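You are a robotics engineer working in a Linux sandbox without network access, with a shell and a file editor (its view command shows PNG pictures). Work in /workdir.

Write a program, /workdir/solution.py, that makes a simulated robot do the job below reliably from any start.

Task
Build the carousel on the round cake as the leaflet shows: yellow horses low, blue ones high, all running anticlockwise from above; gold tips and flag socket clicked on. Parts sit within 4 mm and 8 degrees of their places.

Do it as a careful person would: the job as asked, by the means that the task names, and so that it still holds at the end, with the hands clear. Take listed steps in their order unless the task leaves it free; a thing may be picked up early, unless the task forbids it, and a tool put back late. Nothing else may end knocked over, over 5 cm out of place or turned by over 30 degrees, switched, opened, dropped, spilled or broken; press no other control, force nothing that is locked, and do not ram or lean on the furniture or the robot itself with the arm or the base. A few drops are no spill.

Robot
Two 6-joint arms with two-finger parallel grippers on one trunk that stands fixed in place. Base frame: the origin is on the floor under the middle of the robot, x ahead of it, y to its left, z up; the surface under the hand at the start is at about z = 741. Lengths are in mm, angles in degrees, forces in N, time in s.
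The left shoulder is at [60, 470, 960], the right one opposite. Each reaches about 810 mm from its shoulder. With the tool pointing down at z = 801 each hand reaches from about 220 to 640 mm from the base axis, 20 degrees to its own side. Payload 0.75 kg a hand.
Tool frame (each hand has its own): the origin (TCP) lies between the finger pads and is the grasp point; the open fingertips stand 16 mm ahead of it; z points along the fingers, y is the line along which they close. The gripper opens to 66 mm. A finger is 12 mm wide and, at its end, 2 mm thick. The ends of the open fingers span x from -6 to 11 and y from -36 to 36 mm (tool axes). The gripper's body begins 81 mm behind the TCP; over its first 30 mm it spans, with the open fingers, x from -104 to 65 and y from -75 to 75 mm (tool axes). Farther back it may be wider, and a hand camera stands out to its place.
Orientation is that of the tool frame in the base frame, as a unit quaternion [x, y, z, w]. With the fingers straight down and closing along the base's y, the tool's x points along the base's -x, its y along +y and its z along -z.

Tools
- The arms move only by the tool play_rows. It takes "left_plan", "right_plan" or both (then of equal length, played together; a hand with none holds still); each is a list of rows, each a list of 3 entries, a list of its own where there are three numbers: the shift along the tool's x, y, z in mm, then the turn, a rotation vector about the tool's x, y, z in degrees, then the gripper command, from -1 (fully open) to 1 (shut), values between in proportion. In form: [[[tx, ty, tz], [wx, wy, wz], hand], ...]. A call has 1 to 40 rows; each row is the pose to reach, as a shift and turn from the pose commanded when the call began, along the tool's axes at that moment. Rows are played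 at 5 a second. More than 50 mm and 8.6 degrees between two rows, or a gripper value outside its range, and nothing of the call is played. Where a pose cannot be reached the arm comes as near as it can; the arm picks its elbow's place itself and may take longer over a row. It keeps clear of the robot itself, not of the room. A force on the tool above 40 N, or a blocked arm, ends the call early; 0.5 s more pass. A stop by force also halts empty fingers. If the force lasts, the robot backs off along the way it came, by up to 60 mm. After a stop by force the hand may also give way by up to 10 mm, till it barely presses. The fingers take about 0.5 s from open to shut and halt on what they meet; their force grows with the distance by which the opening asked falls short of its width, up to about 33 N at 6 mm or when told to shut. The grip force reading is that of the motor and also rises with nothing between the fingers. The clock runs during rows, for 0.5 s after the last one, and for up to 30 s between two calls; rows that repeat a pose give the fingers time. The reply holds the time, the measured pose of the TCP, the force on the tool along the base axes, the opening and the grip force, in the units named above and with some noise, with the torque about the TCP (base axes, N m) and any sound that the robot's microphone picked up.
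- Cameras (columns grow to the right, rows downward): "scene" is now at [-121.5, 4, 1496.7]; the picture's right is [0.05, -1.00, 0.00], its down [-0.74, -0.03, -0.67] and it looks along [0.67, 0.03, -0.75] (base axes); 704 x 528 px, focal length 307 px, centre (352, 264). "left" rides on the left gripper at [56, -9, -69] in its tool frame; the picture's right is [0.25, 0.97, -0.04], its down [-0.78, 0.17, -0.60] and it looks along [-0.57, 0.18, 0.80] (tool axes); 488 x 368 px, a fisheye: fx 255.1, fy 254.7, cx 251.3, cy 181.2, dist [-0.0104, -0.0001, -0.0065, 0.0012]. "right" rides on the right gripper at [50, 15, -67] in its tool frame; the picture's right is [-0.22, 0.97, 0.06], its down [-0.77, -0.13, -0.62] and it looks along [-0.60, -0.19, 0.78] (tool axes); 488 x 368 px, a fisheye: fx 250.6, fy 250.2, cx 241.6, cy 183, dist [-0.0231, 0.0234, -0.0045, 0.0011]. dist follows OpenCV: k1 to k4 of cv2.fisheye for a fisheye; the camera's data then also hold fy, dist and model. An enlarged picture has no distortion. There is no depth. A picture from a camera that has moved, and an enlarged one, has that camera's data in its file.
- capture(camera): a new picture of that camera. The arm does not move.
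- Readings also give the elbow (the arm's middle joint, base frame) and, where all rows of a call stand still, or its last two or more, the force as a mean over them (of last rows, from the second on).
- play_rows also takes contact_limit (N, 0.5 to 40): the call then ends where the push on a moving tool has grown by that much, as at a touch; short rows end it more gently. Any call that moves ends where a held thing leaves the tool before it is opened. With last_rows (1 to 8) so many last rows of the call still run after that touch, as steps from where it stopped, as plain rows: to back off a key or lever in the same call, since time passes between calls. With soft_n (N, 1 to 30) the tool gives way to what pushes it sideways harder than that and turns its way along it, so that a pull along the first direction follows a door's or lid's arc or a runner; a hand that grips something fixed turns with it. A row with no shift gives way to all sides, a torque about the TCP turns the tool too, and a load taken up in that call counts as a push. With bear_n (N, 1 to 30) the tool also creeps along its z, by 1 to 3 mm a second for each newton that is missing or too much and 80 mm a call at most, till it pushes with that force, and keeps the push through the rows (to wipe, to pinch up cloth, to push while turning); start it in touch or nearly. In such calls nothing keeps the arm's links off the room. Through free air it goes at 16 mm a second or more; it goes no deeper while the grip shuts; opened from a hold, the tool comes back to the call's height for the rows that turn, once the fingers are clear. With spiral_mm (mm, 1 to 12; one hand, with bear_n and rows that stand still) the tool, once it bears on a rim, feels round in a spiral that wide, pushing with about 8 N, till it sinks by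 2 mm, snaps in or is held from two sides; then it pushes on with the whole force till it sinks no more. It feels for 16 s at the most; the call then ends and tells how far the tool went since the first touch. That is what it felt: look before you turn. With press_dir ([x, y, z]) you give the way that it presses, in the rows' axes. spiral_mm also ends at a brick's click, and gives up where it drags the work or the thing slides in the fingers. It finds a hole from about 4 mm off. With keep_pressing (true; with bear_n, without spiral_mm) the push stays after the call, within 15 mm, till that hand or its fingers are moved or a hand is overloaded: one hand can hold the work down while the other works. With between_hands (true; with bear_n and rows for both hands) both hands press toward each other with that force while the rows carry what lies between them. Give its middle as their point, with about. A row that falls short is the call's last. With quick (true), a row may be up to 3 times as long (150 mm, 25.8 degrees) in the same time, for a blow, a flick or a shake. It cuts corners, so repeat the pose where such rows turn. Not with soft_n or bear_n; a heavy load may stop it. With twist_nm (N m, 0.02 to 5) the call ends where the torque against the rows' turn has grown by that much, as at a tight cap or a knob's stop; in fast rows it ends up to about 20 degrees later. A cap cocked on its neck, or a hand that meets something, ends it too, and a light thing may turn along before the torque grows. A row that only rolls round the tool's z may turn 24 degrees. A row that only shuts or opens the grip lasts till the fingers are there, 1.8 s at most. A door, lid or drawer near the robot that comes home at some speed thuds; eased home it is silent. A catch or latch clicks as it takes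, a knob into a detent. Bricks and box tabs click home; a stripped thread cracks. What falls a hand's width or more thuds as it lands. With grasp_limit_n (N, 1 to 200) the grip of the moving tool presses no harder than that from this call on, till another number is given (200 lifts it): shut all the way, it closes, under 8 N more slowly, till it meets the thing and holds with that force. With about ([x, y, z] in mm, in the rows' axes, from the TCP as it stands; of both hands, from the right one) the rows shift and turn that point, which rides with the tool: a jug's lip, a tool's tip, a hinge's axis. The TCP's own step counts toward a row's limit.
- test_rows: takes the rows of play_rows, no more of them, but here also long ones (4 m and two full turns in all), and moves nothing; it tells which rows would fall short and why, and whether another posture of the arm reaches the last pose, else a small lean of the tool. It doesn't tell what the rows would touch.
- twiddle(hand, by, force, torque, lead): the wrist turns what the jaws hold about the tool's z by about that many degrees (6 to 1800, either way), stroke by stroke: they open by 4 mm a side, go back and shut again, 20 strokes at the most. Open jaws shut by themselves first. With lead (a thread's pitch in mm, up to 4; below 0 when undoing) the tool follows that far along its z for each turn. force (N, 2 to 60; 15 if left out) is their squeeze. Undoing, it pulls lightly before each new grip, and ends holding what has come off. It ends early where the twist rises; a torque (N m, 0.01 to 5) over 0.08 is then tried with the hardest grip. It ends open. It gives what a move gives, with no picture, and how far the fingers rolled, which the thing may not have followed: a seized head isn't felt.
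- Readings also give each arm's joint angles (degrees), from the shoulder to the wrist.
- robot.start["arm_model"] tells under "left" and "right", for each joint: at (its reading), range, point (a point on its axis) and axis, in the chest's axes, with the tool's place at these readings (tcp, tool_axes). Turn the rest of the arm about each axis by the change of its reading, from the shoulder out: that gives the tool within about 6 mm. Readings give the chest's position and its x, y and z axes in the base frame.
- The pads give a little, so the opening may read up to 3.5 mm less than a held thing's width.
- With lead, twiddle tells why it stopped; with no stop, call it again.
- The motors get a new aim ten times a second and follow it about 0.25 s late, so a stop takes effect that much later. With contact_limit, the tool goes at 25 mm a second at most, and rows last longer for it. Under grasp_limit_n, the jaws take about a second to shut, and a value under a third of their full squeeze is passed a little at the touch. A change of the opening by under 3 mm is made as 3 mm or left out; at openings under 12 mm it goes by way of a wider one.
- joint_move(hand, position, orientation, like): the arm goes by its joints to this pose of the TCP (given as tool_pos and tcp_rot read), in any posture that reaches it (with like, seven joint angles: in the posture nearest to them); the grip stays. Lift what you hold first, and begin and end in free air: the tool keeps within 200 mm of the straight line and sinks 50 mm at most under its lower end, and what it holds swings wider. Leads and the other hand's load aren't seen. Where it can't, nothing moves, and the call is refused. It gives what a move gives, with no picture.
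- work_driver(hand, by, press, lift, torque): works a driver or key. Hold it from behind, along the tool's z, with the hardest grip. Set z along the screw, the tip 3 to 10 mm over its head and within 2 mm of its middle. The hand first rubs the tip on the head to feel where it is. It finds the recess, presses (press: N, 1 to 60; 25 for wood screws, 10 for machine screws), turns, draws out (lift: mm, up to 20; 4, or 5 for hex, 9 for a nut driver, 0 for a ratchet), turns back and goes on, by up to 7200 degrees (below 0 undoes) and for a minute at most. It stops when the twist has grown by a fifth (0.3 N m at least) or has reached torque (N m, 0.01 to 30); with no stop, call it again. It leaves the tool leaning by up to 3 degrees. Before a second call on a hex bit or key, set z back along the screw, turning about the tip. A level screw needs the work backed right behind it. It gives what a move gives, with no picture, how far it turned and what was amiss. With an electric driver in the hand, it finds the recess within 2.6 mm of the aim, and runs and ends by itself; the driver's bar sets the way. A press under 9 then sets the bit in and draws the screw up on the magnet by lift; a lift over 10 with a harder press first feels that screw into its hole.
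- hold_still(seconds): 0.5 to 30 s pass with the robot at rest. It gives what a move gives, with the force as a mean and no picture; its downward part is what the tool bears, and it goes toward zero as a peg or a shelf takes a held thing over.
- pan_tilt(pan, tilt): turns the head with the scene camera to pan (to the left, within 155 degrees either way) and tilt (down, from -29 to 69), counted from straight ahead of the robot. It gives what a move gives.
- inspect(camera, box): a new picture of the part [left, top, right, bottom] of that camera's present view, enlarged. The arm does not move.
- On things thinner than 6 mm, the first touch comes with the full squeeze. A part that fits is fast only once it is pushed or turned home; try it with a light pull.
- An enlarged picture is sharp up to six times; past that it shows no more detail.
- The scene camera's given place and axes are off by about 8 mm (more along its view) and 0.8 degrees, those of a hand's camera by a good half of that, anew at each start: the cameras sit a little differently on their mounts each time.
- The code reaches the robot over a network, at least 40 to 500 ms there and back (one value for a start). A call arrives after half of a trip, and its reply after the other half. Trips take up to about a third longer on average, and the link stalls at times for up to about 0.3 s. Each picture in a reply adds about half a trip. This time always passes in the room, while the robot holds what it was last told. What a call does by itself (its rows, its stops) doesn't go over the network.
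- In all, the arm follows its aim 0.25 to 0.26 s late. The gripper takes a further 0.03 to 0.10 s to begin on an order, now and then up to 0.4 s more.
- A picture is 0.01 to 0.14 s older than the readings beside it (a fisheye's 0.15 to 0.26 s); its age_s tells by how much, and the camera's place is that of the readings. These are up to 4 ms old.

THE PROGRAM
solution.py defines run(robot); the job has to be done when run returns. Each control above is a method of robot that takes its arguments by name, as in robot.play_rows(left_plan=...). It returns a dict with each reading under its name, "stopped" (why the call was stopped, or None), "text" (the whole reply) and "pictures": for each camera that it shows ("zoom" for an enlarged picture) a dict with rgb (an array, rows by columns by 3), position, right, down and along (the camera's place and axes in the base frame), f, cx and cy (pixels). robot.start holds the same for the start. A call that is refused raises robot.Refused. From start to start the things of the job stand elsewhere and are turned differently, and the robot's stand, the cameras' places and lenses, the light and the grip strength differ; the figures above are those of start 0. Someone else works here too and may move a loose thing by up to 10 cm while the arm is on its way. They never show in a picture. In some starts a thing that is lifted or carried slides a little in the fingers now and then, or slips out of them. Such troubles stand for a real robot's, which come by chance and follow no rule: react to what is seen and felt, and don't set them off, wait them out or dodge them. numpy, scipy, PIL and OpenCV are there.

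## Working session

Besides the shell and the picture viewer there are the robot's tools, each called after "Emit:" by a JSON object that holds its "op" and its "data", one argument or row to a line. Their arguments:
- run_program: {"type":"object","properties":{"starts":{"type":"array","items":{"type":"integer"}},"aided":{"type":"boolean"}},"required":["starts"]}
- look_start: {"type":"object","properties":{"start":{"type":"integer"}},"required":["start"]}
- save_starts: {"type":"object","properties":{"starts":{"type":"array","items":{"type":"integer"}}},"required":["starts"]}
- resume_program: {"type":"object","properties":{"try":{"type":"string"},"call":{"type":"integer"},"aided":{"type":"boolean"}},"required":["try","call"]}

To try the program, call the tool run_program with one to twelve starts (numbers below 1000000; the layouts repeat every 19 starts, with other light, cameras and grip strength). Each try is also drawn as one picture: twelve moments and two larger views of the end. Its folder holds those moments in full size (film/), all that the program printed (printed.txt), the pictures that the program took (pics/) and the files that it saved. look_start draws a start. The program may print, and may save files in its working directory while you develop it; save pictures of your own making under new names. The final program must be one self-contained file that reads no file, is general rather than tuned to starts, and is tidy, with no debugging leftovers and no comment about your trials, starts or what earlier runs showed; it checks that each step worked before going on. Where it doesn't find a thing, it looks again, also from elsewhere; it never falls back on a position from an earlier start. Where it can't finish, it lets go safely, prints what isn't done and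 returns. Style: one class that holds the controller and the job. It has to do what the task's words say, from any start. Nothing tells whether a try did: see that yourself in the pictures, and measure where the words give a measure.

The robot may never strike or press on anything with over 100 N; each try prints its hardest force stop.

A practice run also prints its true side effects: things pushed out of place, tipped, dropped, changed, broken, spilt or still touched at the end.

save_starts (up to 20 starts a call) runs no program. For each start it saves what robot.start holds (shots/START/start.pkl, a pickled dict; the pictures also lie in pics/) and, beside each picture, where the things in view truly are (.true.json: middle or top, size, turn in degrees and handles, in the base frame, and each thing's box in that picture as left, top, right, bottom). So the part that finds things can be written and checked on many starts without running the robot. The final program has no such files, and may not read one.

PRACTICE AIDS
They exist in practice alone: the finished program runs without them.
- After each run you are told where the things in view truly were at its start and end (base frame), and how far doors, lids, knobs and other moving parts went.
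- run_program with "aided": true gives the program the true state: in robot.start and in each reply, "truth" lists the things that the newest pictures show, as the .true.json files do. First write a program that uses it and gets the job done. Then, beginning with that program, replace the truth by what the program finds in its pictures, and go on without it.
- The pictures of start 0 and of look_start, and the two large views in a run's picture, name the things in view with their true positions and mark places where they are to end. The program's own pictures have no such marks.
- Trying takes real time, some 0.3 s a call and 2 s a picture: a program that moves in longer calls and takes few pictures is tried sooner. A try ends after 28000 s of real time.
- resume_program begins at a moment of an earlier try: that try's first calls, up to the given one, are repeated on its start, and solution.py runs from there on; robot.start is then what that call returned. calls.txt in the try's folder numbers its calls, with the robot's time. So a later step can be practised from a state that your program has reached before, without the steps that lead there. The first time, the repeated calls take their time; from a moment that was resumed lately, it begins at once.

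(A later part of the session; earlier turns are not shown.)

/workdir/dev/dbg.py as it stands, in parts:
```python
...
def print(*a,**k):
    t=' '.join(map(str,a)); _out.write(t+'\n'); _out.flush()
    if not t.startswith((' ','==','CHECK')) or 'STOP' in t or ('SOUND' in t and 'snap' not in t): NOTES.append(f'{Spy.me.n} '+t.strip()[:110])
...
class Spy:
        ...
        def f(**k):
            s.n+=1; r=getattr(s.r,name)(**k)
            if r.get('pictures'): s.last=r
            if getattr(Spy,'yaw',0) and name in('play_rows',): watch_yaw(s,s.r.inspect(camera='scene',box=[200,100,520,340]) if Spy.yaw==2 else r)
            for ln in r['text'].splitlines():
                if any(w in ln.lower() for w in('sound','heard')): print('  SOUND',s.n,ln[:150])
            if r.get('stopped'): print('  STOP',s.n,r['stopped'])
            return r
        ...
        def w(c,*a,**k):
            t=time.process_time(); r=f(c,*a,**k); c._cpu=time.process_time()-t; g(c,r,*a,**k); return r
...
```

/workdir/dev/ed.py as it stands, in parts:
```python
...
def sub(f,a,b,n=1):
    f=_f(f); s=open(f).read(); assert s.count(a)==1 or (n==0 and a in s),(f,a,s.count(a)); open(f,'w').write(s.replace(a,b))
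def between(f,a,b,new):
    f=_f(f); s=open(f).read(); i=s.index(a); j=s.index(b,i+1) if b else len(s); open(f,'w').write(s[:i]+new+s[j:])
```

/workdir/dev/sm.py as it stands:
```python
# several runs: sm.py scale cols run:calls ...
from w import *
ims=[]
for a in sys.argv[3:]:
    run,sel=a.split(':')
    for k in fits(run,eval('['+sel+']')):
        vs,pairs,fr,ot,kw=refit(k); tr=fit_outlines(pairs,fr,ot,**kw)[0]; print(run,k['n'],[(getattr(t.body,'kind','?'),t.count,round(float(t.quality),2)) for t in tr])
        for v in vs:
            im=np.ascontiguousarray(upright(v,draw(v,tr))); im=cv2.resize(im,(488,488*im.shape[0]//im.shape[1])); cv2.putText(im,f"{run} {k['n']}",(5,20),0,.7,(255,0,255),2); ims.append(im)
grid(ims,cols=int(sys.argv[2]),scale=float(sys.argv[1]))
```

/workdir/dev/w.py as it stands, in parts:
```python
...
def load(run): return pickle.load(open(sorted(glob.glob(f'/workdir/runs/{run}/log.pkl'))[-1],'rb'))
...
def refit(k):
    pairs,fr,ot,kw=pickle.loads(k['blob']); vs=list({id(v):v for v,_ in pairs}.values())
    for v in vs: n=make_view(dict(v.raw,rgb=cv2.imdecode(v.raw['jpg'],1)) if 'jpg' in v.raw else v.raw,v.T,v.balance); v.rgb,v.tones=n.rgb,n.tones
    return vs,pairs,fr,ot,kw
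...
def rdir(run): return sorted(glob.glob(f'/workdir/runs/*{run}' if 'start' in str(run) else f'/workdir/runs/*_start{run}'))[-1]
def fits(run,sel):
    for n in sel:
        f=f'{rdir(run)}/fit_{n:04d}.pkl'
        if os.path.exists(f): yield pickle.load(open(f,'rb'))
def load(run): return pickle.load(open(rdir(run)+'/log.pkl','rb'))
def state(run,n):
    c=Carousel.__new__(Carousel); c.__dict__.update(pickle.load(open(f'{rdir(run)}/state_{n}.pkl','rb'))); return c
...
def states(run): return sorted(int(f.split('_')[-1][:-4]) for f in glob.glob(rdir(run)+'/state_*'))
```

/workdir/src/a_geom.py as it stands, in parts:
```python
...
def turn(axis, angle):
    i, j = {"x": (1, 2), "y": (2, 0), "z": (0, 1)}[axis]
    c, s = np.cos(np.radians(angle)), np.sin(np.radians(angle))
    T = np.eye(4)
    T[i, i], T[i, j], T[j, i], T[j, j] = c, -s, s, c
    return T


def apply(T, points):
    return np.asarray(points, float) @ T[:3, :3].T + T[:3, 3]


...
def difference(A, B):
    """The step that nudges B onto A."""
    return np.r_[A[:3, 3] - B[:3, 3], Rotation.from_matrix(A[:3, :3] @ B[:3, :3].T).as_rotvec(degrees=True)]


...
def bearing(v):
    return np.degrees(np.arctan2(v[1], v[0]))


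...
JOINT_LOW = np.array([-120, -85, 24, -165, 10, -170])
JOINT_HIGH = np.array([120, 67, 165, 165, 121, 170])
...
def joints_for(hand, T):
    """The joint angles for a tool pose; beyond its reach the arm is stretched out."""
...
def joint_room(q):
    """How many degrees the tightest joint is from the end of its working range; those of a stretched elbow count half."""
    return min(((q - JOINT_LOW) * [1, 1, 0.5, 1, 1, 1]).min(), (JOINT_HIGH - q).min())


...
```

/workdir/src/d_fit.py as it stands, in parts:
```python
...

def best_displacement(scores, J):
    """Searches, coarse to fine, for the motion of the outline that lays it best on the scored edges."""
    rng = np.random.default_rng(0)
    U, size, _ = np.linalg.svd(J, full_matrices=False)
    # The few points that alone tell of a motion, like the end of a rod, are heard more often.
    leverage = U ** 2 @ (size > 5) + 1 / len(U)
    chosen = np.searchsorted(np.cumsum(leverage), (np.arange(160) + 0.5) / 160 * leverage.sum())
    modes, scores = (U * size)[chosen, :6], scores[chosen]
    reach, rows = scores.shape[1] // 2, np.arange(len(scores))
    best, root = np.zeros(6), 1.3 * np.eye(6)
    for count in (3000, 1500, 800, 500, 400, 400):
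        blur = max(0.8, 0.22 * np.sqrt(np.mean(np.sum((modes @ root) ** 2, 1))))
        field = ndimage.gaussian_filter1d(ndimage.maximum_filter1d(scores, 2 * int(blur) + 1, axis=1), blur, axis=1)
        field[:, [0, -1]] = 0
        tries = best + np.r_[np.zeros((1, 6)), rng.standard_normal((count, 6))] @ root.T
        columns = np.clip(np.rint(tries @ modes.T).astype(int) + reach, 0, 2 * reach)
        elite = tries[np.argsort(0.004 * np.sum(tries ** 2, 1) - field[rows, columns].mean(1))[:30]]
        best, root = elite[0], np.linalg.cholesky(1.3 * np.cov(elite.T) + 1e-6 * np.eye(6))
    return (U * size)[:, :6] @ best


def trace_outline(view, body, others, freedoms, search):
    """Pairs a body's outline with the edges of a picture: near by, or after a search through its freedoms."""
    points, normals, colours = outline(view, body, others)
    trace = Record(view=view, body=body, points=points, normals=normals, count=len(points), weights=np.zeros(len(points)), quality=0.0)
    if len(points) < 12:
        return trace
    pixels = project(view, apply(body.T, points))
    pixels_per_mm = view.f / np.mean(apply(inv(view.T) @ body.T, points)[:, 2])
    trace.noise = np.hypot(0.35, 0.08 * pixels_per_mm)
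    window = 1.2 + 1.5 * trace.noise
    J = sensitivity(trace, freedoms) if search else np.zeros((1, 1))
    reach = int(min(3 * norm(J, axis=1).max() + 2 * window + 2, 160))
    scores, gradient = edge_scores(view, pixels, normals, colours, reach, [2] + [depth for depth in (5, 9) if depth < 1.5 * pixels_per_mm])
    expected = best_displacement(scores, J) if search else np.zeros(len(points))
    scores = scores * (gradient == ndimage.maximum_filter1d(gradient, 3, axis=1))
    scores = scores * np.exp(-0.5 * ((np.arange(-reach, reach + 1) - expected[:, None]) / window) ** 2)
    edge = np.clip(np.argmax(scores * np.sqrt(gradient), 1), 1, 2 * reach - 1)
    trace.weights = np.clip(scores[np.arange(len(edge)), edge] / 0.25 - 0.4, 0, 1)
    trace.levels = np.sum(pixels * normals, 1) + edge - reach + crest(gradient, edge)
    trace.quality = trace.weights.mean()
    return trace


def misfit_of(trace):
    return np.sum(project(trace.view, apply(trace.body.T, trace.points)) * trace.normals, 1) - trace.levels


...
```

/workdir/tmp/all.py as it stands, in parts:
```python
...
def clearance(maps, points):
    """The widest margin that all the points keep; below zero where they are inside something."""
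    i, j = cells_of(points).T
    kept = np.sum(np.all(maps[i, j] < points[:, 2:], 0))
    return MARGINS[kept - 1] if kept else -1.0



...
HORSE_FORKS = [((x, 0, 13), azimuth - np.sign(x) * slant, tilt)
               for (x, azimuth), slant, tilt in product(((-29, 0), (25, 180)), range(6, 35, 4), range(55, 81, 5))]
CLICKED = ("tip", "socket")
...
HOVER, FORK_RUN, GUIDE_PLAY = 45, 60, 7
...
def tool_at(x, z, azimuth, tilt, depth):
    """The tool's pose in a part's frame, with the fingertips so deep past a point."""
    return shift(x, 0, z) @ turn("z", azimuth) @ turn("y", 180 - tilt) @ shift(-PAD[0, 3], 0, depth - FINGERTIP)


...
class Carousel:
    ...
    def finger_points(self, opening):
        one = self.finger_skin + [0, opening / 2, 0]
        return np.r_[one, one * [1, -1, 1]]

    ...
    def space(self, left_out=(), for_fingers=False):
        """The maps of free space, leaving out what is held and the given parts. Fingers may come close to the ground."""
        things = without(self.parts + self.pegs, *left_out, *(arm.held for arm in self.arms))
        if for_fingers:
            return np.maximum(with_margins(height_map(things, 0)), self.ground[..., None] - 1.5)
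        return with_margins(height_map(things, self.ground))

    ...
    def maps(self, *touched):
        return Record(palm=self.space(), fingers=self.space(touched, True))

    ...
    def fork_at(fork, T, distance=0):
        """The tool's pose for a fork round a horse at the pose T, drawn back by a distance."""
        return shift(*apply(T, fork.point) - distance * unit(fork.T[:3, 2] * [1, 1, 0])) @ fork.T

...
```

```bash
cd /workdir/dev; cp ../src/d_fit.py ../tmp/d_fit_old.py; cat > e1.py <<'EOF'
from ed import *
between('d','    best, root = np.zeros(6), 1.3 * np.eye(6)','def trace_outline','''
    def costs(tries, blur):
        """A short outline fits by chance in many places, so it is held nearer to where it is expected."""
        field = ndimage.gaussian_filter1d(ndimage.maximum_filter1d(scores, 2 * int(blur) + 1, axis=1), blur, axis=1)
        field[:, [0, -1]] = 0
        columns = np.clip(np.rint(tries @ modes.T).astype(int) + reach, 0, 2 * reach)
        return max(0.004, 0.3 / len(J)) * np.sum(tries ** 2, 1) - field[rows, columns].mean(1)

    def search(spread, counts):
        best, root = np.zeros(6), spread * np.eye(6)
        for count in counts:
            tries = best + np.r_[np.zeros((1, 6)), rng.standard_normal((count, 6))] @ root.T
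            elite = tries[np.argsort(costs(tries, max(0.8, 0.22 * np.sqrt(np.mean(np.sum((modes @ root) ** 2, 1))))))[:30]]
            best, root = elite[0], np.linalg.cholesky(1.3 * np.cov(elite.T) + 1e-6 * np.eye(6))
        return best

    finds = np.array([search(1.3, (3000, 1500, 800, 500, 400, 400)), search(0.5, (600, 400, 400))])
    return (U * size)[:, :6] @ finds[costs(finds, 1.0).argmin()]


''')
EOF
cat ed.py; python e1.py; sed -n '/def best_displacement/,/def trace_outline/p' ../src/d_fit.py | tail -8
cat > k18.py <<'EOF'
from w import *
import w,re
src=open('/workdir/tmp/d_fit_old.py').read()
a=src.index('def best_displacement'); b=src.index('def trace_outline')
NEW=w.best_displacement; exec(src[a:b],w.__dict__); OLD=w.best_displacement
for run in sys.argv[1:]:
    ns=sorted(int(f[-8:-4]) for f in glob.glob(rdir(run)+'/fit_*'))
    tot=0; S=np.zeros(2)
    for k in fits(run,ns):
        vs,pairs,fr,ot,kw=refit(k)
        if len(pairs)>6: continue
        for i,(v,b) in enumerate(pairs):
            o=[]; tot+=1
            for w.best_displacement in (OLD,NEW): o.append(trace_outline(v,b,ot,fr,True))
            if o[0].count<12: continue
            S+=[t.quality for t in o]
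            d=np.median(abs(o[0].levels-o[1].levels))
            if d>1.5 and max(t.quality for t in o)>.45 or abs(o[0].quality-o[1].quality)>.1: print(run,k['n'],getattr(pairs[0][1],'kind'),'|',getattr(b,'kind','hole'),'view',i%len(vs),o[0].count,'d %.1f'%d,np.round([t.quality for t in o],2),np.round([np.median(abs(misfit_of(t))) for t in o],1),flush=True)
    print(run,tot,S)
EOF
time (python k18.py 040_start62 040_start63 040_start64 040_start65 > ../tmp/o1.txt &  python k18.py 040_start43 040_start44 040_start104 040_start68 > ../tmp/o2.txt; wait); cat ../tmp/o1.txt ../tmp/o2.txt
```

```text
import os; os.chdir('/workdir/src')
import glob
def _f(f): return glob.glob(f+'_*.py')[0] if len(f)==1 else f
def sub(f,a,b,n=1):
    f=_f(f); s=open(f).read(); assert s.count(a)==1 or (n==0 and a in s),(f,a,s.count(a)); open(f,'w').write(s.replace(a,b))
def between(f,a,b,new):
    f=_f(f); s=open(f).read(); i=s.index(a); j=s.index(b,i+1) if b else len(s); open(f,'w').write(s[:i]+new+s[j:])
            best, root = elite[0], np.linalg.cholesky(1.3 * np.cov(elite.T) + 1e-6 * np.eye(6))
        return best

    finds = np.array([search(1.3, (3000, 1500, 800, 500, 400, 400)), search(0.5, (600, 400, 400))])
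    return (U * size)[:, :6] @ finds[costs(finds, 1.0).argmin()]


def trace_outline(view, body, others, freedoms, search):
040_start62 563 yellow horse | pole view 0 21 d 12.3 [0.72 0.49] [14.8  2.2]
040_start62 568 yellow horse | pole view 1 115 d 0.0 [0.86 0.99] [1.4 1.2]
040_start62 571 yellow horse | pole view 1 92 d 0.0 [0.77 0.92] [1.5 1.7]
040_start62 446 [394.94 394.97]
040_start63 819 canopy | canopy view 1 243 d 5.3 [0.72 0.71] [5.1 0.6]
040_start63 1056 socket | column view 1 72 d 49.3 [0.32 0.54] [48.2  1.3]
040_start63 1059 socket | column view 1 46 d 52.8 [0.41 0.85] [52.8  0.4]
040_start63 1065 socket | column view 1 56 d 50.0 [0.56 0.65] [41.4  8.1]
040_start63 1072 socket | column view 1 44 d 50.6 [0.62 0.8 ] [49.3  0.4]
040_start63 504 [430.38 431.24]
040_start64 440 [390.27 390.18]
040_start65 444 short spacer | short spacer view 0 58 d 3.2 [0.93 0.74] [2.2 1.1]
040_start65 491 [422.41 422.3 ]
040_start43 438 [376.95 376.99]
040_start44 318 pole | pole view 1 253 d 0.0 [0.66 0.78] [2.3 2.2]
040_start44 618 yellow horse | yellow horse view 0 63 d 9.0 [0.77 0.5 ] [9.5 0.8]
040_start44 515 [420.72 420.63]
040_start104 454 [380.27 380.33]
040_start68 962 tip | pole view 0 59 d 0.0 [0.78 0.94] [2.1 1.9]
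040_start68 486 [421.47 421.6 ]
real	1m14.946s
user	2m26.547s
sys	0m1.209s
```

```bash
cd /workdir/dev; grep -n " 618 " -B6 -A4 ../runs/040_start44/debug.txt | cut -c1-170; python sm.py 0.8 4 040_start44:618 040_start63:1056,1065 040_start65:444
```

```text
125-  p 591 [464.1 276.4 758.1] [-0.1  0.1 -0.4  0.1 -0.2  0. ] [0.98]
126-  p 595 [464.4 276.7 758.1] [-0.2 -0.   0.3  0.1 -0.1  0. ] [0.98]
127- took 599 11.9 [-0.8 -0.   0.2 -0.2  0.3 -0.3] [0.96]
128-  j 603 [ 3.4 -0.7 15.3] [-0.7  1. ] [1.  0.9 1.  1. ] [-0.8 -0.1  0.2 -0.2 -0.3 -0.2] g2.9
129-  j 607 [-0.2  0.3  4.5] [-0.1  0.8] [1.  0.9 1.  1. ] [-0.8 -0.   0.2 -0.2 -0.3 -0.2] g3.1
130-  j 610 [ 0.5  0.2 -5.6] [-0.2  0.8] [1.  0.9 1.  1. ] [-0.7 -0.1 -0.  -0.2 -0.1 -0.2] g3.1
131:  end 618 [-0.2 -0.5  1.1 -0.4  0.5 -0.7] [0.6 1. ] ([450.0, -61.0, 842.0], 0, -64.0, [819.0, 865.0])
132:CHECKPOINT yellow horse 618 1256.6
133-  vb 1.05 1.01
134-== 625 blue horse left cost 2.3 tilt 32 at [378. 377. 758.] cpu 6.9
135-  p 628 [378.8 378.3 757.9] [-0.4 -0.4  0.2  0.   0.2 -0. ] [0.94]
136-  p 632 [378.8 378.2 758. ] [-0.4 -0.3 -0.  -0.   0.1  0. ] [0.98]
040_start44 618 [('yellow horse', 67, 0.67), ('yellow horse', 403, 0.98)]
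040_start63 1056 [('socket', 158, 0.81), ('socket', 137, 0.9), ('column', 62, 0.93), ('column', 73, 0.52)]
040_start63 1065 [('socket', 158, 0.85), ('socket', 140, 0.95), ('column', 34, 0.94), ('column', 56, 0.66)]
040_start65 444 [('short spacer', 58, 0.74), ('short spacer', 79, 0.96), ('pole', 123, 1.0), ('pole', 115, 0.97)]
```

View /workdir/tmp/a.png

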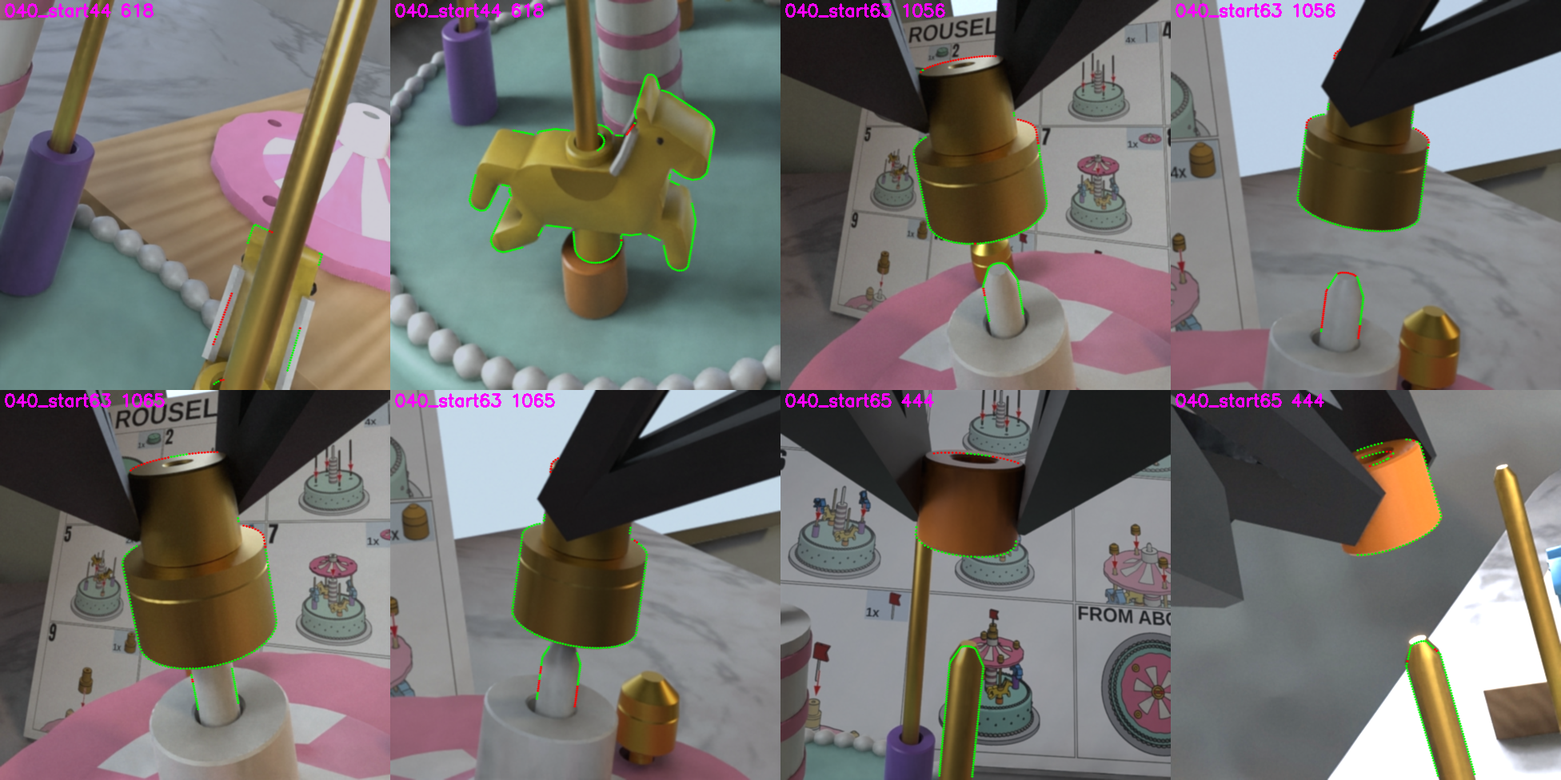

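```bash
cd /workdir/dev; cat > k19.py <<'EOF'
from w import *
run='040_start63'
c=state(run,states(run)[-1]); print(states(run)[-3:],c.cake.T[:3,3])
for a in c.arms: a.held=None
seat=c.seats[9]; print(seat.T[:3,3],bearing(seat.T[:,0]),difference(seat.part.T,seat.T))
horse=seat.part; horse.T=seat.T@turn('z',-7)
roof=[o.part for o in c.storeys[1] if o.part]
site=Record(maps=Record(palm=c.space(roof),fingers=c.space([*roof,horse],True)),rise=0)
rim=roof[0].pieces[0].points[:,0].max(); print(JOINT_LOW,JOINT_HIGH)
for arm in c.arms:
  for (x,az) in ((-29,0),(25,180)):
    for slant in range(-6,60,8):
        o=[]
        for tilt in (45,55,65,75,85):
            fork=Record(point=np.multiply((x,0,13),c.scale),width=13,T=tool_at(0,0,bearing(horse.T[:,0])+az-np.sign(x)*slant,tilt,7))
            r=[]
            for T in c.fork_at(fork,horse.T),c.fork_at(fork,horse.T,FORK_RUN):
                P=apply(inv(roof[0].T)@T,np.r_[arm.palm_skin,c.finger_points(23)])
                r.append([joint_room(joints_for(arm.hand,T)),clearance(site.maps.palm,apply(T,arm.palm_skin)),clearance(site.maps.fingers,apply(T,c.finger_points(23))),np.maximum(norm(P[:,:2],axis=1)-rim,-P[:,2]).min()])
            o.append('%4.0f/%4.0f %3.0f %3.0f %3.0f'%(r[0][0],r[1][0],*np.min(r,0)[1:]))
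        if any(not s.startswith((' -9','-9')) for s in o): print(arm.hand,x,slant,' | '.join(o))
EOF
python k19.py; grep -n "def joints_for" -A32 ../src/a_geom.py
```

```text
[1164, 1179, 1182] [580.53 -27.49 805.91]
[637.96   1.02 819.15] 116.40075028770191 [-1.    0.3   0.63  0.47  0.49 -6.8 ]
[-120  -85   24 -165   10 -170] [120  67 165 165 121 170]
left -29 -6  -10/ -10  -1  -1 -34 |  -14/ -15  -1  -1 -20 |  -19/ -21  -1  -1   0 |  -24/ -26  -1  -1  19 |  -28/ -30  -1  -1  30
left -29 2  -11/ -11  -1  -1 -33 |  -17/ -18  -1  -1 -16 |  -24/ -25  -1  -1   6 |  -29/ -31  -1  -1  19 |  -34/ -35  -1  -1  30
left -29 10  -13/ -13  -1  -1 -32 |  -20/ -21  -1  -1 -11 |  -27/ -28  -1  -1  11 |  -34/ -35  -1  -1  20 |  -39/ -40  -1  -1  30
left -29 18  -14/ -14  -1  -1 -30 |  -22/ -23  -1  -1  -7 |  -30/ -30  -1  -1  13 |  -37/ -38  -1  -1  22 |  -44/ -45  -1  -1  31
left -29 26  -15/ -15  -1  -1 -28 |  -23/ -24  -1  -1  -3 |  -32/ -32  -1  -1  16 |  -40/ -40  -1  -1  24 |  -47/ -48  -1  -1  33
left -29 34  -15/ -15  -1  -1 -25 |  -24/ -24  -1  -1   1 |  -32/ -32  -1  -1  18 |  -40/ -40  -1  -1  26 |  -47/ -48  -1  -1  35
left -29 42  -15/ -15  -1  -1 -22 |  -23/ -23  -1  -1   5 |  -30/ -31  -1  -1  20 |  -38/ -38  -1  -1  28 |  -44/ -45  -1  -1  36
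left -29 50  -13/ -13  -1  -1 -19 |  -21/ -21  -1  -1   8 |  -28/ -28  -1  -1  22 |  -34/ -35  -1  -1  29 |  -40/ -41  -1  -1  36
left -29 58  -11/ -11  -1  -1 -16 |  -18/ -18  -1  -1  11 |  -24/ -25  -1  -1  24 |  -30/ -31  -1  -1  32 |  -34/ -36  -1  -1  38
left 25 -6    1/  16   6   0 -28 |    6/  17  14  -1 -11 |    6/  16  14  -1  10 |    4/  13  14   0  19 |    1/   9  14   0  30
left 25 2  -10/  11   9   4 -27 |    0/  12   9   4  -7 |    2/  11   9   4  13 |   -0/   9   9   6  22 |   -4/   4   6   6  31
left 25 10  -10/   4   3   9 -25 |  -12/   6   2   9  -2 |   -7/   5  -1   9  15 |   -8/   2  -1   9  24 |  -12/  -2  -1   9  33
left 25 18  -10/ -10  -1   9 -23 |  -12/  -7  -1   9   2 |  -15/  -6  -1   9  18 |  -18/  -9  -1   9  26 |  -22/ -14  -1   9  35
left 25 26  -10/ -10  -1   9 -20 |  -12/ -12  -1   9   6 |  -15/ -15  -1  -1  21 |  -18/ -18  -1  -1  28 |  -21/ -21  -1  -1  36
left 25 34  -10/ -10  -1  -1 -17 |  -12/ -12  -1  -1   9 |  -15/ -15  -1  -1  23 |  -18/ -18  -1  -1  30 |  -21/ -21  -1  -1  37
left 25 42  -10/ -10  -1  -1 -14 |  -12/ -12  -1  -1  13 |  -15/ -15  -1  -1  25 |  -18/ -18  -1  -1  32 |  -20/ -20  -1  -1  39
left 25 50  -10/ -10  -1  -1 -11 |  -12/ -12  -1  -1  16 |  -15/ -15  -1  -1  25 |  -17/ -17  -1  -1  32 |  -20/ -20  -1  -1  39
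left 25 58  -10/ -10  -1  -1 -10 |  -12/ -12  -1  -1  17 |  -15/ -15  -1  -1  26 |  -17/ -17  -1  -1  33 |  -20/ -20  -1  -1  39
right -29 -6  -10/ -10  -1  -1 -34 |  -12/ -12  -1  -1 -20 |  -15/ -15  -1  -1   0 |  -18/ -18  -1  -1  19 |  -21/ -21  -1  -1  30
right -29 2  -10/ -10  -1  -1 -33 |  -12/ -12  -1  -1 -16 |  -15/ -15  -1  -1   6 |  -17/ -17  -1  -1  19 |  -20/ -20  -1  -1  30
right -29 10  -10/ -10  -1  -1 -32 |  -12/ -12  -1  -1 -11 |  -15/ -15  -1  -1  11 |  -17/ -17  -1  -1  20 |  -20/ -20  -1  -1  30
right -29 18  -10/ -10  -1  -1 -30 |  -12/ -12  -1  -1  -7 |  -15/ -14  -1  -1  13 |  -17/ -17  -1  -1  22 |  -20/ -20  -1  -1  31
right -29 26  -10/ -10  -1  -1 -28 |  -12/ -12  -1  -1  -3 |  -14/ -14  -1  -1  16 |  -17/ -17  -1  -1  24 |  -19/ -19  -1  -1  33
right -29 34  -10/ -10  -1  -1 -25 |  -12/ -12  -1  -1   1 |  -14/ -14  -1  -1  18 |  -17/ -17  -1  -1  26 |  -19/ -19  -1  -1  35
right -29 42  -10/ -10  -1  -1 -22 |  -12/ -12  -1  -1   5 |  -14/ -14  -1  -1  20 |  -17/ -16  -1  -1  28 |  -19/ -19  -1  -1  36
right -29 50  -10/ -10  -1  -1 -19 |  -12/ -12  -1  -1   8 |  -14/ -14  -1  -1  22 |  -16/ -16  -1  -1  29 |  -19/ -18  -1  -1  36
right -29 58  -10/ -10  -1  -1 -16 |  -12/ -12  -1  -1  11 |  -14/ -14  -1  -1  24 |  -16/ -17  -1  -1  32 |  -19/ -20  -1  -1  38
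right 25 -6  -10/ -10   6   0 -28 |  -12/ -12  14  -1 -11 |  -14/ -14  14  -1  10 |  -17/ -16  14   0  19 |  -19/ -19  14   0  30
right 25 2  -10/ -10   9   4 -27 |  -12/ -12   9   4  -7 |  -14/ -14   9   4  13 |  -17/ -16   9   6  22 |  -19/ -19   6   6  31
right 25 10  -10/ -10   3   9 -25 |  -12/ -12   2   9  -2 |  -14/ -14  -1   9  15 |  -16/ -16  -1   9  24 |  -19/ -18  -1   9  33
right 25 18  -10/ -10  -1   9 -23 |  -12/ -12  -1   9   2 |  -14/ -14  -1   9  18 |  -16/ -17  -1   9  26 |  -19/ -20  -1   9  35
right 25 26  -10/ -10  -1   9 -20 |  -12/ -12  -1   9   6 |  -16/ -18  -1  -1  21 |  -20/ -22  -1  -1  28 |  -23/ -25  -1  -1  36
right 25 34  -10/ -10  -1  -1 -17 |  -15/ -16  -1  -1   9 |  -21/ -22  -1  -1  23 |  -26/ -27  -1  -1  30 |  -30/ -31  -1  -1  37
right 25 42  -11/ -12  -1  -1 -14 |  -18/ -19  -1  -1  13 |  -25/ -26  -1  -1  25 |  -31/ -32  -1  -1  32 |  -35/ -37  -1  -1  39
right 25 50  -13/ -13  -1  -1 -11 |  -21/ -21  -1  -1  16 |  -28/ -29  -1  -1  25 |  -35/ -36  -1  -1  32 |  -41/ -42  -1  -1  39
right 25 58  -15/ -15  -1  -1 -10 |  -23/ -23  -1  -1  17 |  -31/ -31  -1  -1  26 |  -38/ -39  -1  -1  33 |  -45/ -46  -1  -1  39
119:def joints_for(hand, T):
120-    """The joint angles for a tool pose; beyond its reach the arm is stretched out."""
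121-    w = T[:3, 3] - T[:3, 2] * WRIST_TO_TCP - SHOULDER[hand]
122-    fold = np.arccos(np.clip((w @ w - UPPER_ARM ** 2 - FOREARM ** 2) / (2 * UPPER_ARM * FOREARM), -1, 1))
123-    lean = np.arctan2(np.hypot(w[0], w[1]), w[2]) - np.arctan2(FOREARM * np.sin(fold), UPPER_ARM + FOREARM * np.cos(fold))
124-    M = (turn("z", bearing(w)) @ turn("y", np.degrees(lean + fold))).T @ T
125-    wrist = np.arctan2(M[1, 2], M[0, 2]), np.arccos(np.clip(M[2, 2], -1, 1)), np.arctan2(M[2, 1], -M[2, 0])
126-    return np.degrees([np.arctan2(w[1], w[0]), lean, fold, *wrist]) + [0, -ELBOW_BEND, ELBOW_BEND, 0, 0, 0]
127-
128-
129-def within_reach(hand, T):
130-    """The pose T, drawn in toward the shoulder as far as the arm's length needs."""
131-    w = T[:3, 3] - T[:3, 2] * WRIST_TO_TCP - SHOULDER[hand]
132-    excess = norm(w[:2]) - np.sqrt(max(WRIST_REACH ** 2 - w[2] ** 2, 0))
133-    return shift(*-max(excess, 0) * unit(w[:2])) @ T
134-
135-
136-def joint_room(q):
137-    """How many degrees the tightest joint is from the end of its working range; those of a stretched elbow count half."""
138-    return min(((q - JOINT_LOW) * [1, 1, 0.5, 1, 1, 1]).min(), (JOINT_HIGH - q).min())
139-
140-
141-def sag(hand, q):
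142-    """How far the arm's own weight turns each joint beyond its command."""
143-    shoulder, elbow, wrist, tool = links(hand, q)
144-    out = shoulder[:3, 0]
145-    upper, fore, tip = np.sin(np.radians(q[1] + ELBOW_BEND)), elbow[:3, 2] @ out, tool[:3, 2] @ out
146-    moment = np.cross(tool[:3, 2] - 0.2 * tool[:3, 0], -UP)
147-    return np.array([0, 0.85 * upper + 0.6 * fore + 0.25 * tip, 0.55 * fore + 0.33 * tip,
148-                     0.6 * moment @ wrist[:3, 2], 0.5 * moment @ wrist[:3, 1], 0])
149-
150-
151-# What parts the readings from the truth: joint offsets, joint gains, flex, lean of the base, set of the hand.
```

```bash
cd /workdir/dev; cat > e1.py <<'EOF'
from ed import *
sub('f','range(6, 35, 4), range(55, 81, 5)','range(0, 34, 3), range(55, 81, 5)')
EOF
python e1.py; python - <<'EOF'
import json,glob
for d in sorted(glob.glob('/workdir/shots/*')):
    for f in glob.glob(d+'/pics/*scene*.true.json')+glob.glob(d+'/*scene*.true.json'):
        T=json.load(open(f)); T=T if isinstance(T,list) else T.get('things',T)
        o=[(t['name'],t['tilt']) for t in T if t['tilt']>20]
        if o: print(d,o)
EOF
grep -h JUDGE ../runs/0[234]*/debug.txt | grep -c t180; grep -l "t180" ../runs/0*/debug.txt; sed -n 1,75p ../runs/040_start63/debug.txt | cut -c1-150
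```

```text
1
../runs/040_start63/debug.txt
 mount left 1.00 [-2.5  0.5 -9.5  0.2  0.1  0.3] cpu 2.4
 mount right 0.98 [ 1.1  0.3  4.9  0.2  0.2 -0.1] cpu 2.6
 calib 21 1.0341069602198703 [array([ 0.6, -0.1,  0. ]), array([0.4, 0. , 0.7])] {'scene': array([0.9 , 1.  , 1.01]), 'right': array([0.9 , 1.  , 0.99
 boards 106 [(array([507., 322.]), np.float64(0.95)), (array([ 522., -318.]), np.float64(0.99))]
CHECKPOINT ready 106 148.7
  vb 1.0 1.0
== 113 column right cost 1.5 tilt 44 at [ 464. -238.  738.] cpu 0.7
  p 116 [ 463.2 -237.5  738.4] [ 0.4 -0.1 -0.  -0.  -0.1  0. ] [0.92]
  p 120 [ 464.3 -238.4  738.3] [-0.1  0.3  0.6  0.  -0.   0. ] [0.95]
 took 125 26.2 [ 0.  -0.1  0.4  0.3  0.8 -0. ] [0.95]
column: the column could not be made out over its place
 took 134 26.2 [-2.7 -0.1 -2.1 -0.2  2.1 -0.2] [0.95]
cake 0 [0. 0. 0. 0. 0. 0.]
cake 14 [69.3  9.2  0.   0.   0.   0.5]
 took 142 26.2 [-0.5 -0.2  0.9 -0.1  1.3 -0.2] [0.96]
  j 147 [ 0.5  4.7 16.1] [-0.7 -0.4] [0.8 0.7 1.  0.  1.  1. ] [-0.4 -0.2  1.   0.3  0.7  0. ] g0.0
  j 152 [ 0.  -0.   5.1] [-0.5 -0.3] [0.8 0.7 1.  0.  1.  1. ] [-0.4 -0.1  1.   0.3  0.6 -0. ] g0.1
  j 156 [ 0.1 -0.4 -5.7] [-0.5  0.1] [0.8 0.8 1.  0.  0.  0. ] [-0.1 -0.1  0.7 -0.5  1.1 -1. ] g0.1
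  end 162 [-0.1 -0.3 -0.7 -0.2 -0.3 -0. ] [0.9 1. ] ([575.0, -22.0, 864.0], 0, -131.0, [771.0, 957.0])
CHECKPOINT column 162 229.0
  vb 1.05 1.01
== 169 pole left cost 15.7 tilt -75 at [627. 243. 738.] cpu 7.2
  p 172 [627.  242.7 738.4] [-0.4  0.2  0.2  0.   0.   0. ] [0.98]
  p 176 [627.9 243.3 738.5] [-0.7 -0.1 -0.5 -0.   0.1  0. ] [0.99]
 took 184 4.8 [-1.5 -0.1  0.5 -0.1 -1.8  0.1] [1.]
 took 186 4.8 [-1.5 -0.1  0.9 -0.1 -2.   0.2] [1.]
  down 194 [369.  26. 769.]
  vb 1.05 1.01
== 200 pole right cost 17.8 tilt 75 at [367. -74. 736.] cpu 6.8
  p 203 [367.5  72.  735.8] [-0.3 -0.7  0.4 -0.1  0.   0. ] [1.]
  p 207 [367.7  72.2 735.8] [-0.4 -0.8  0.4 -0.3  0.   0. ] [1.]
 took 211 4.8 [-1.   0.2  0.7  0.1 -0.6 -0.1] [1.]
  j 218 [-1.6  5.1 17.1] [-0.3  0.2] [1. 1. 1. 0. 1. 1.] [-1.2  0.1  1.3  0.2 -0.4 -0. ] g0.1
  j 226 [-0.2 -0.6  4.3] [-0.3  0.4] [1. 1. 1. 0. 1. 1.] [-1.2  0.   1.2  0.2 -0.5 -0. ] g0.1
  j 230 [ 0.4  0.1 -6.2] [-0.3  0.2] [1. 1. 1. 0. 1. 1.] [-1.   0.   1.4  0.3 -0.5  0. ] g0.1
  end 236 [ 0.  -0.2 -0.3 -0.3  0.8 -0. ] [1. 1.] ([605.0, -79.0, 845.0], 179, -155.0, [771.0, 919.0])
CHECKPOINT pole 236 382.7
  vb 1.05 1.01
== 244 pole left cost 1.8 tilt 55 at [622. 302. 738.] cpu 2.7
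  p 247 [622.4 301.3 738.5] [-0.4  0.1 -0.1  0.   0.1  0. ] [1.]
  p 251 [622.7 301.5 738.6] [-0.6 -0.1 -1.1 -0.   0.1  0. ] [0.98]
 took 255 4.4 [ 0.8  0.1  0.3 -0.4 -2.4  0.4] [1.]
  j 261 [-2.2  2.  13.5] [ 1.1 -0.2] [1.  0.9 0.9 0.  1.  1. ] [ 1.   0.1 -0.1 -0.3 -1.4  0.1] g0.0
  j 269 [ 0.2 -0.6  6.5] [ 0.5 -0.1] [1.  1.  0.9 0.  1.  1. ] [ 1.   0.1  0.2 -0.4 -1.5  0. ] g0.0
  j 273 [-0.2  0.2 -8.4] [ 0.4 -0.1] [1.  1.  0.8 0.  1.  0.9] [ 1.1  0.1  0.1 -0.4 -1.6 -0. ] g0.1
  end 279 [ 0.1 -0.2 -0.4 -0.4 -0.6 -0. ] [1. 1.] ([632.0, 7.0, 845.0], 1, -149.0, [771.0, 919.0])
CHECKPOINT pole 279 455.4
  vb 1.05 1.01
== 286 pole left cost 1.6 tilt 44 at [613. 419. 738.] cpu 2.0
  p 289 [613.6 419.1 738.6] [-0.5  0.  -0.8  0.   0.1  0. ] [1.]
  p 293 [614.6 420.1 738.6] [-0.8 -0.3 -1.  -0.1  0.1  0. ] [1.]
 took 300 4.8 [ 0.8 -0.3  1.3 -0.5 -1.7  0.3] [1.]
  j 305 [-6.3 -0.4 16.2] [ 1.9 -1.3] [1. 1. 1. 0. 1. 1.] [-0.2 -0.1  1.5 -0.1  0.6 -0.3] g0.1
  j 310 [-0.5 -0.2  4.2] [ 0.4 -0.4] [1. 1. 1. 0. 1. 1.] [-0.4 -0.   1.6 -0.1  0.6 -0.3] g0.0
  j 314 [ 0.2 -0.3 -6.4] [ 0.5 -0.6] [1.  1.  0.9 0.  1.  1. ] [-0.4 -0.   1.7 -0.1  0.9 -0.3] g0.1
  end 320 [ 0.3 -0.3 -0.2 -0.4 -0.8  0. ] [1. 1.] ([517.0, -51.0, 845.0], 1, -173.0, [771.0, 919.0])
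CHECKPOINT pole 320 522.6
  vb 1.05 1.01
== 327 pole left cost 1.6 tilt 44 at [618. 361. 738.] cpu 1.0
  p 330 [617.5 360.7 738.5] [-0.2  0.  -0.2  0.   0.  -0. ] [1.]
  p 334 [618.  361.1 738.6] [-0.5 -0.2 -0.4 -0.   0.1 -0. ] [0.99]
 took 338 4.4 [-0.3  0.1 -1.8  0.2 -1.2 -0.6] [1.]
  j 343 [-0.1 -0.8 14.5] [-0.1 -0.2] [1. 1. 1. 0. 1. 1.] [-0.2  0.1 -1.8  0.1 -1.1 -0.6] g0.1
  j 349 [0.7 0.6 4.2] [-0.4 -0.2] [1. 1. 1. 0. 1. 1.] [-0.3  0.1 -1.8  0.  -1.2 -0.6] g0.1
  j 356 [-0.2 -0.2  4.3] [-0.5 -0.2] [1. 1. 1. 0. 1. 1.] [-0.4  0.2 -1.7 -0.  -1.3 -0.6] g0.1
  j 360 [-0.2 -0.3 -5.8] [-0.5 -0.4] [1. 1. 1. 0. 1. 1.] [-0.6  0.2 -1.8  0.  -1.4 -0.5] g0.1
  end 366 [-0.1  0.4 -0.5  1.2  0.6  0. ] [1. 1.] ([547.0, 34.0, 845.0], 1, 165.0, [771.0, 919.0])
CHECKPOINT pole 366 591.3
  vb 1.05 1.01
== 373 tall spacer left cost 1.9 tilt 38 at [545. 244. 758.] cpu 7.0
  p 376 [546.1 244.2 758.3] [-0.4  0.  -0.1  0.1 -0.  -0. ] [0.99]
  p 380 [546.2 244.3 758.3] [-0.4 -0.  -0.   0.1 -0.1  0. ] [1.]
 took 384 15.5 [ 0.6  0.  -0.5  0.4  0.9  0.1] [0.99]
 took 386 15.5 [ 0.5  0.  -0.3  0.2  1.1 -0.2] [1.]
  down 391 [369.   3. 797.]
```

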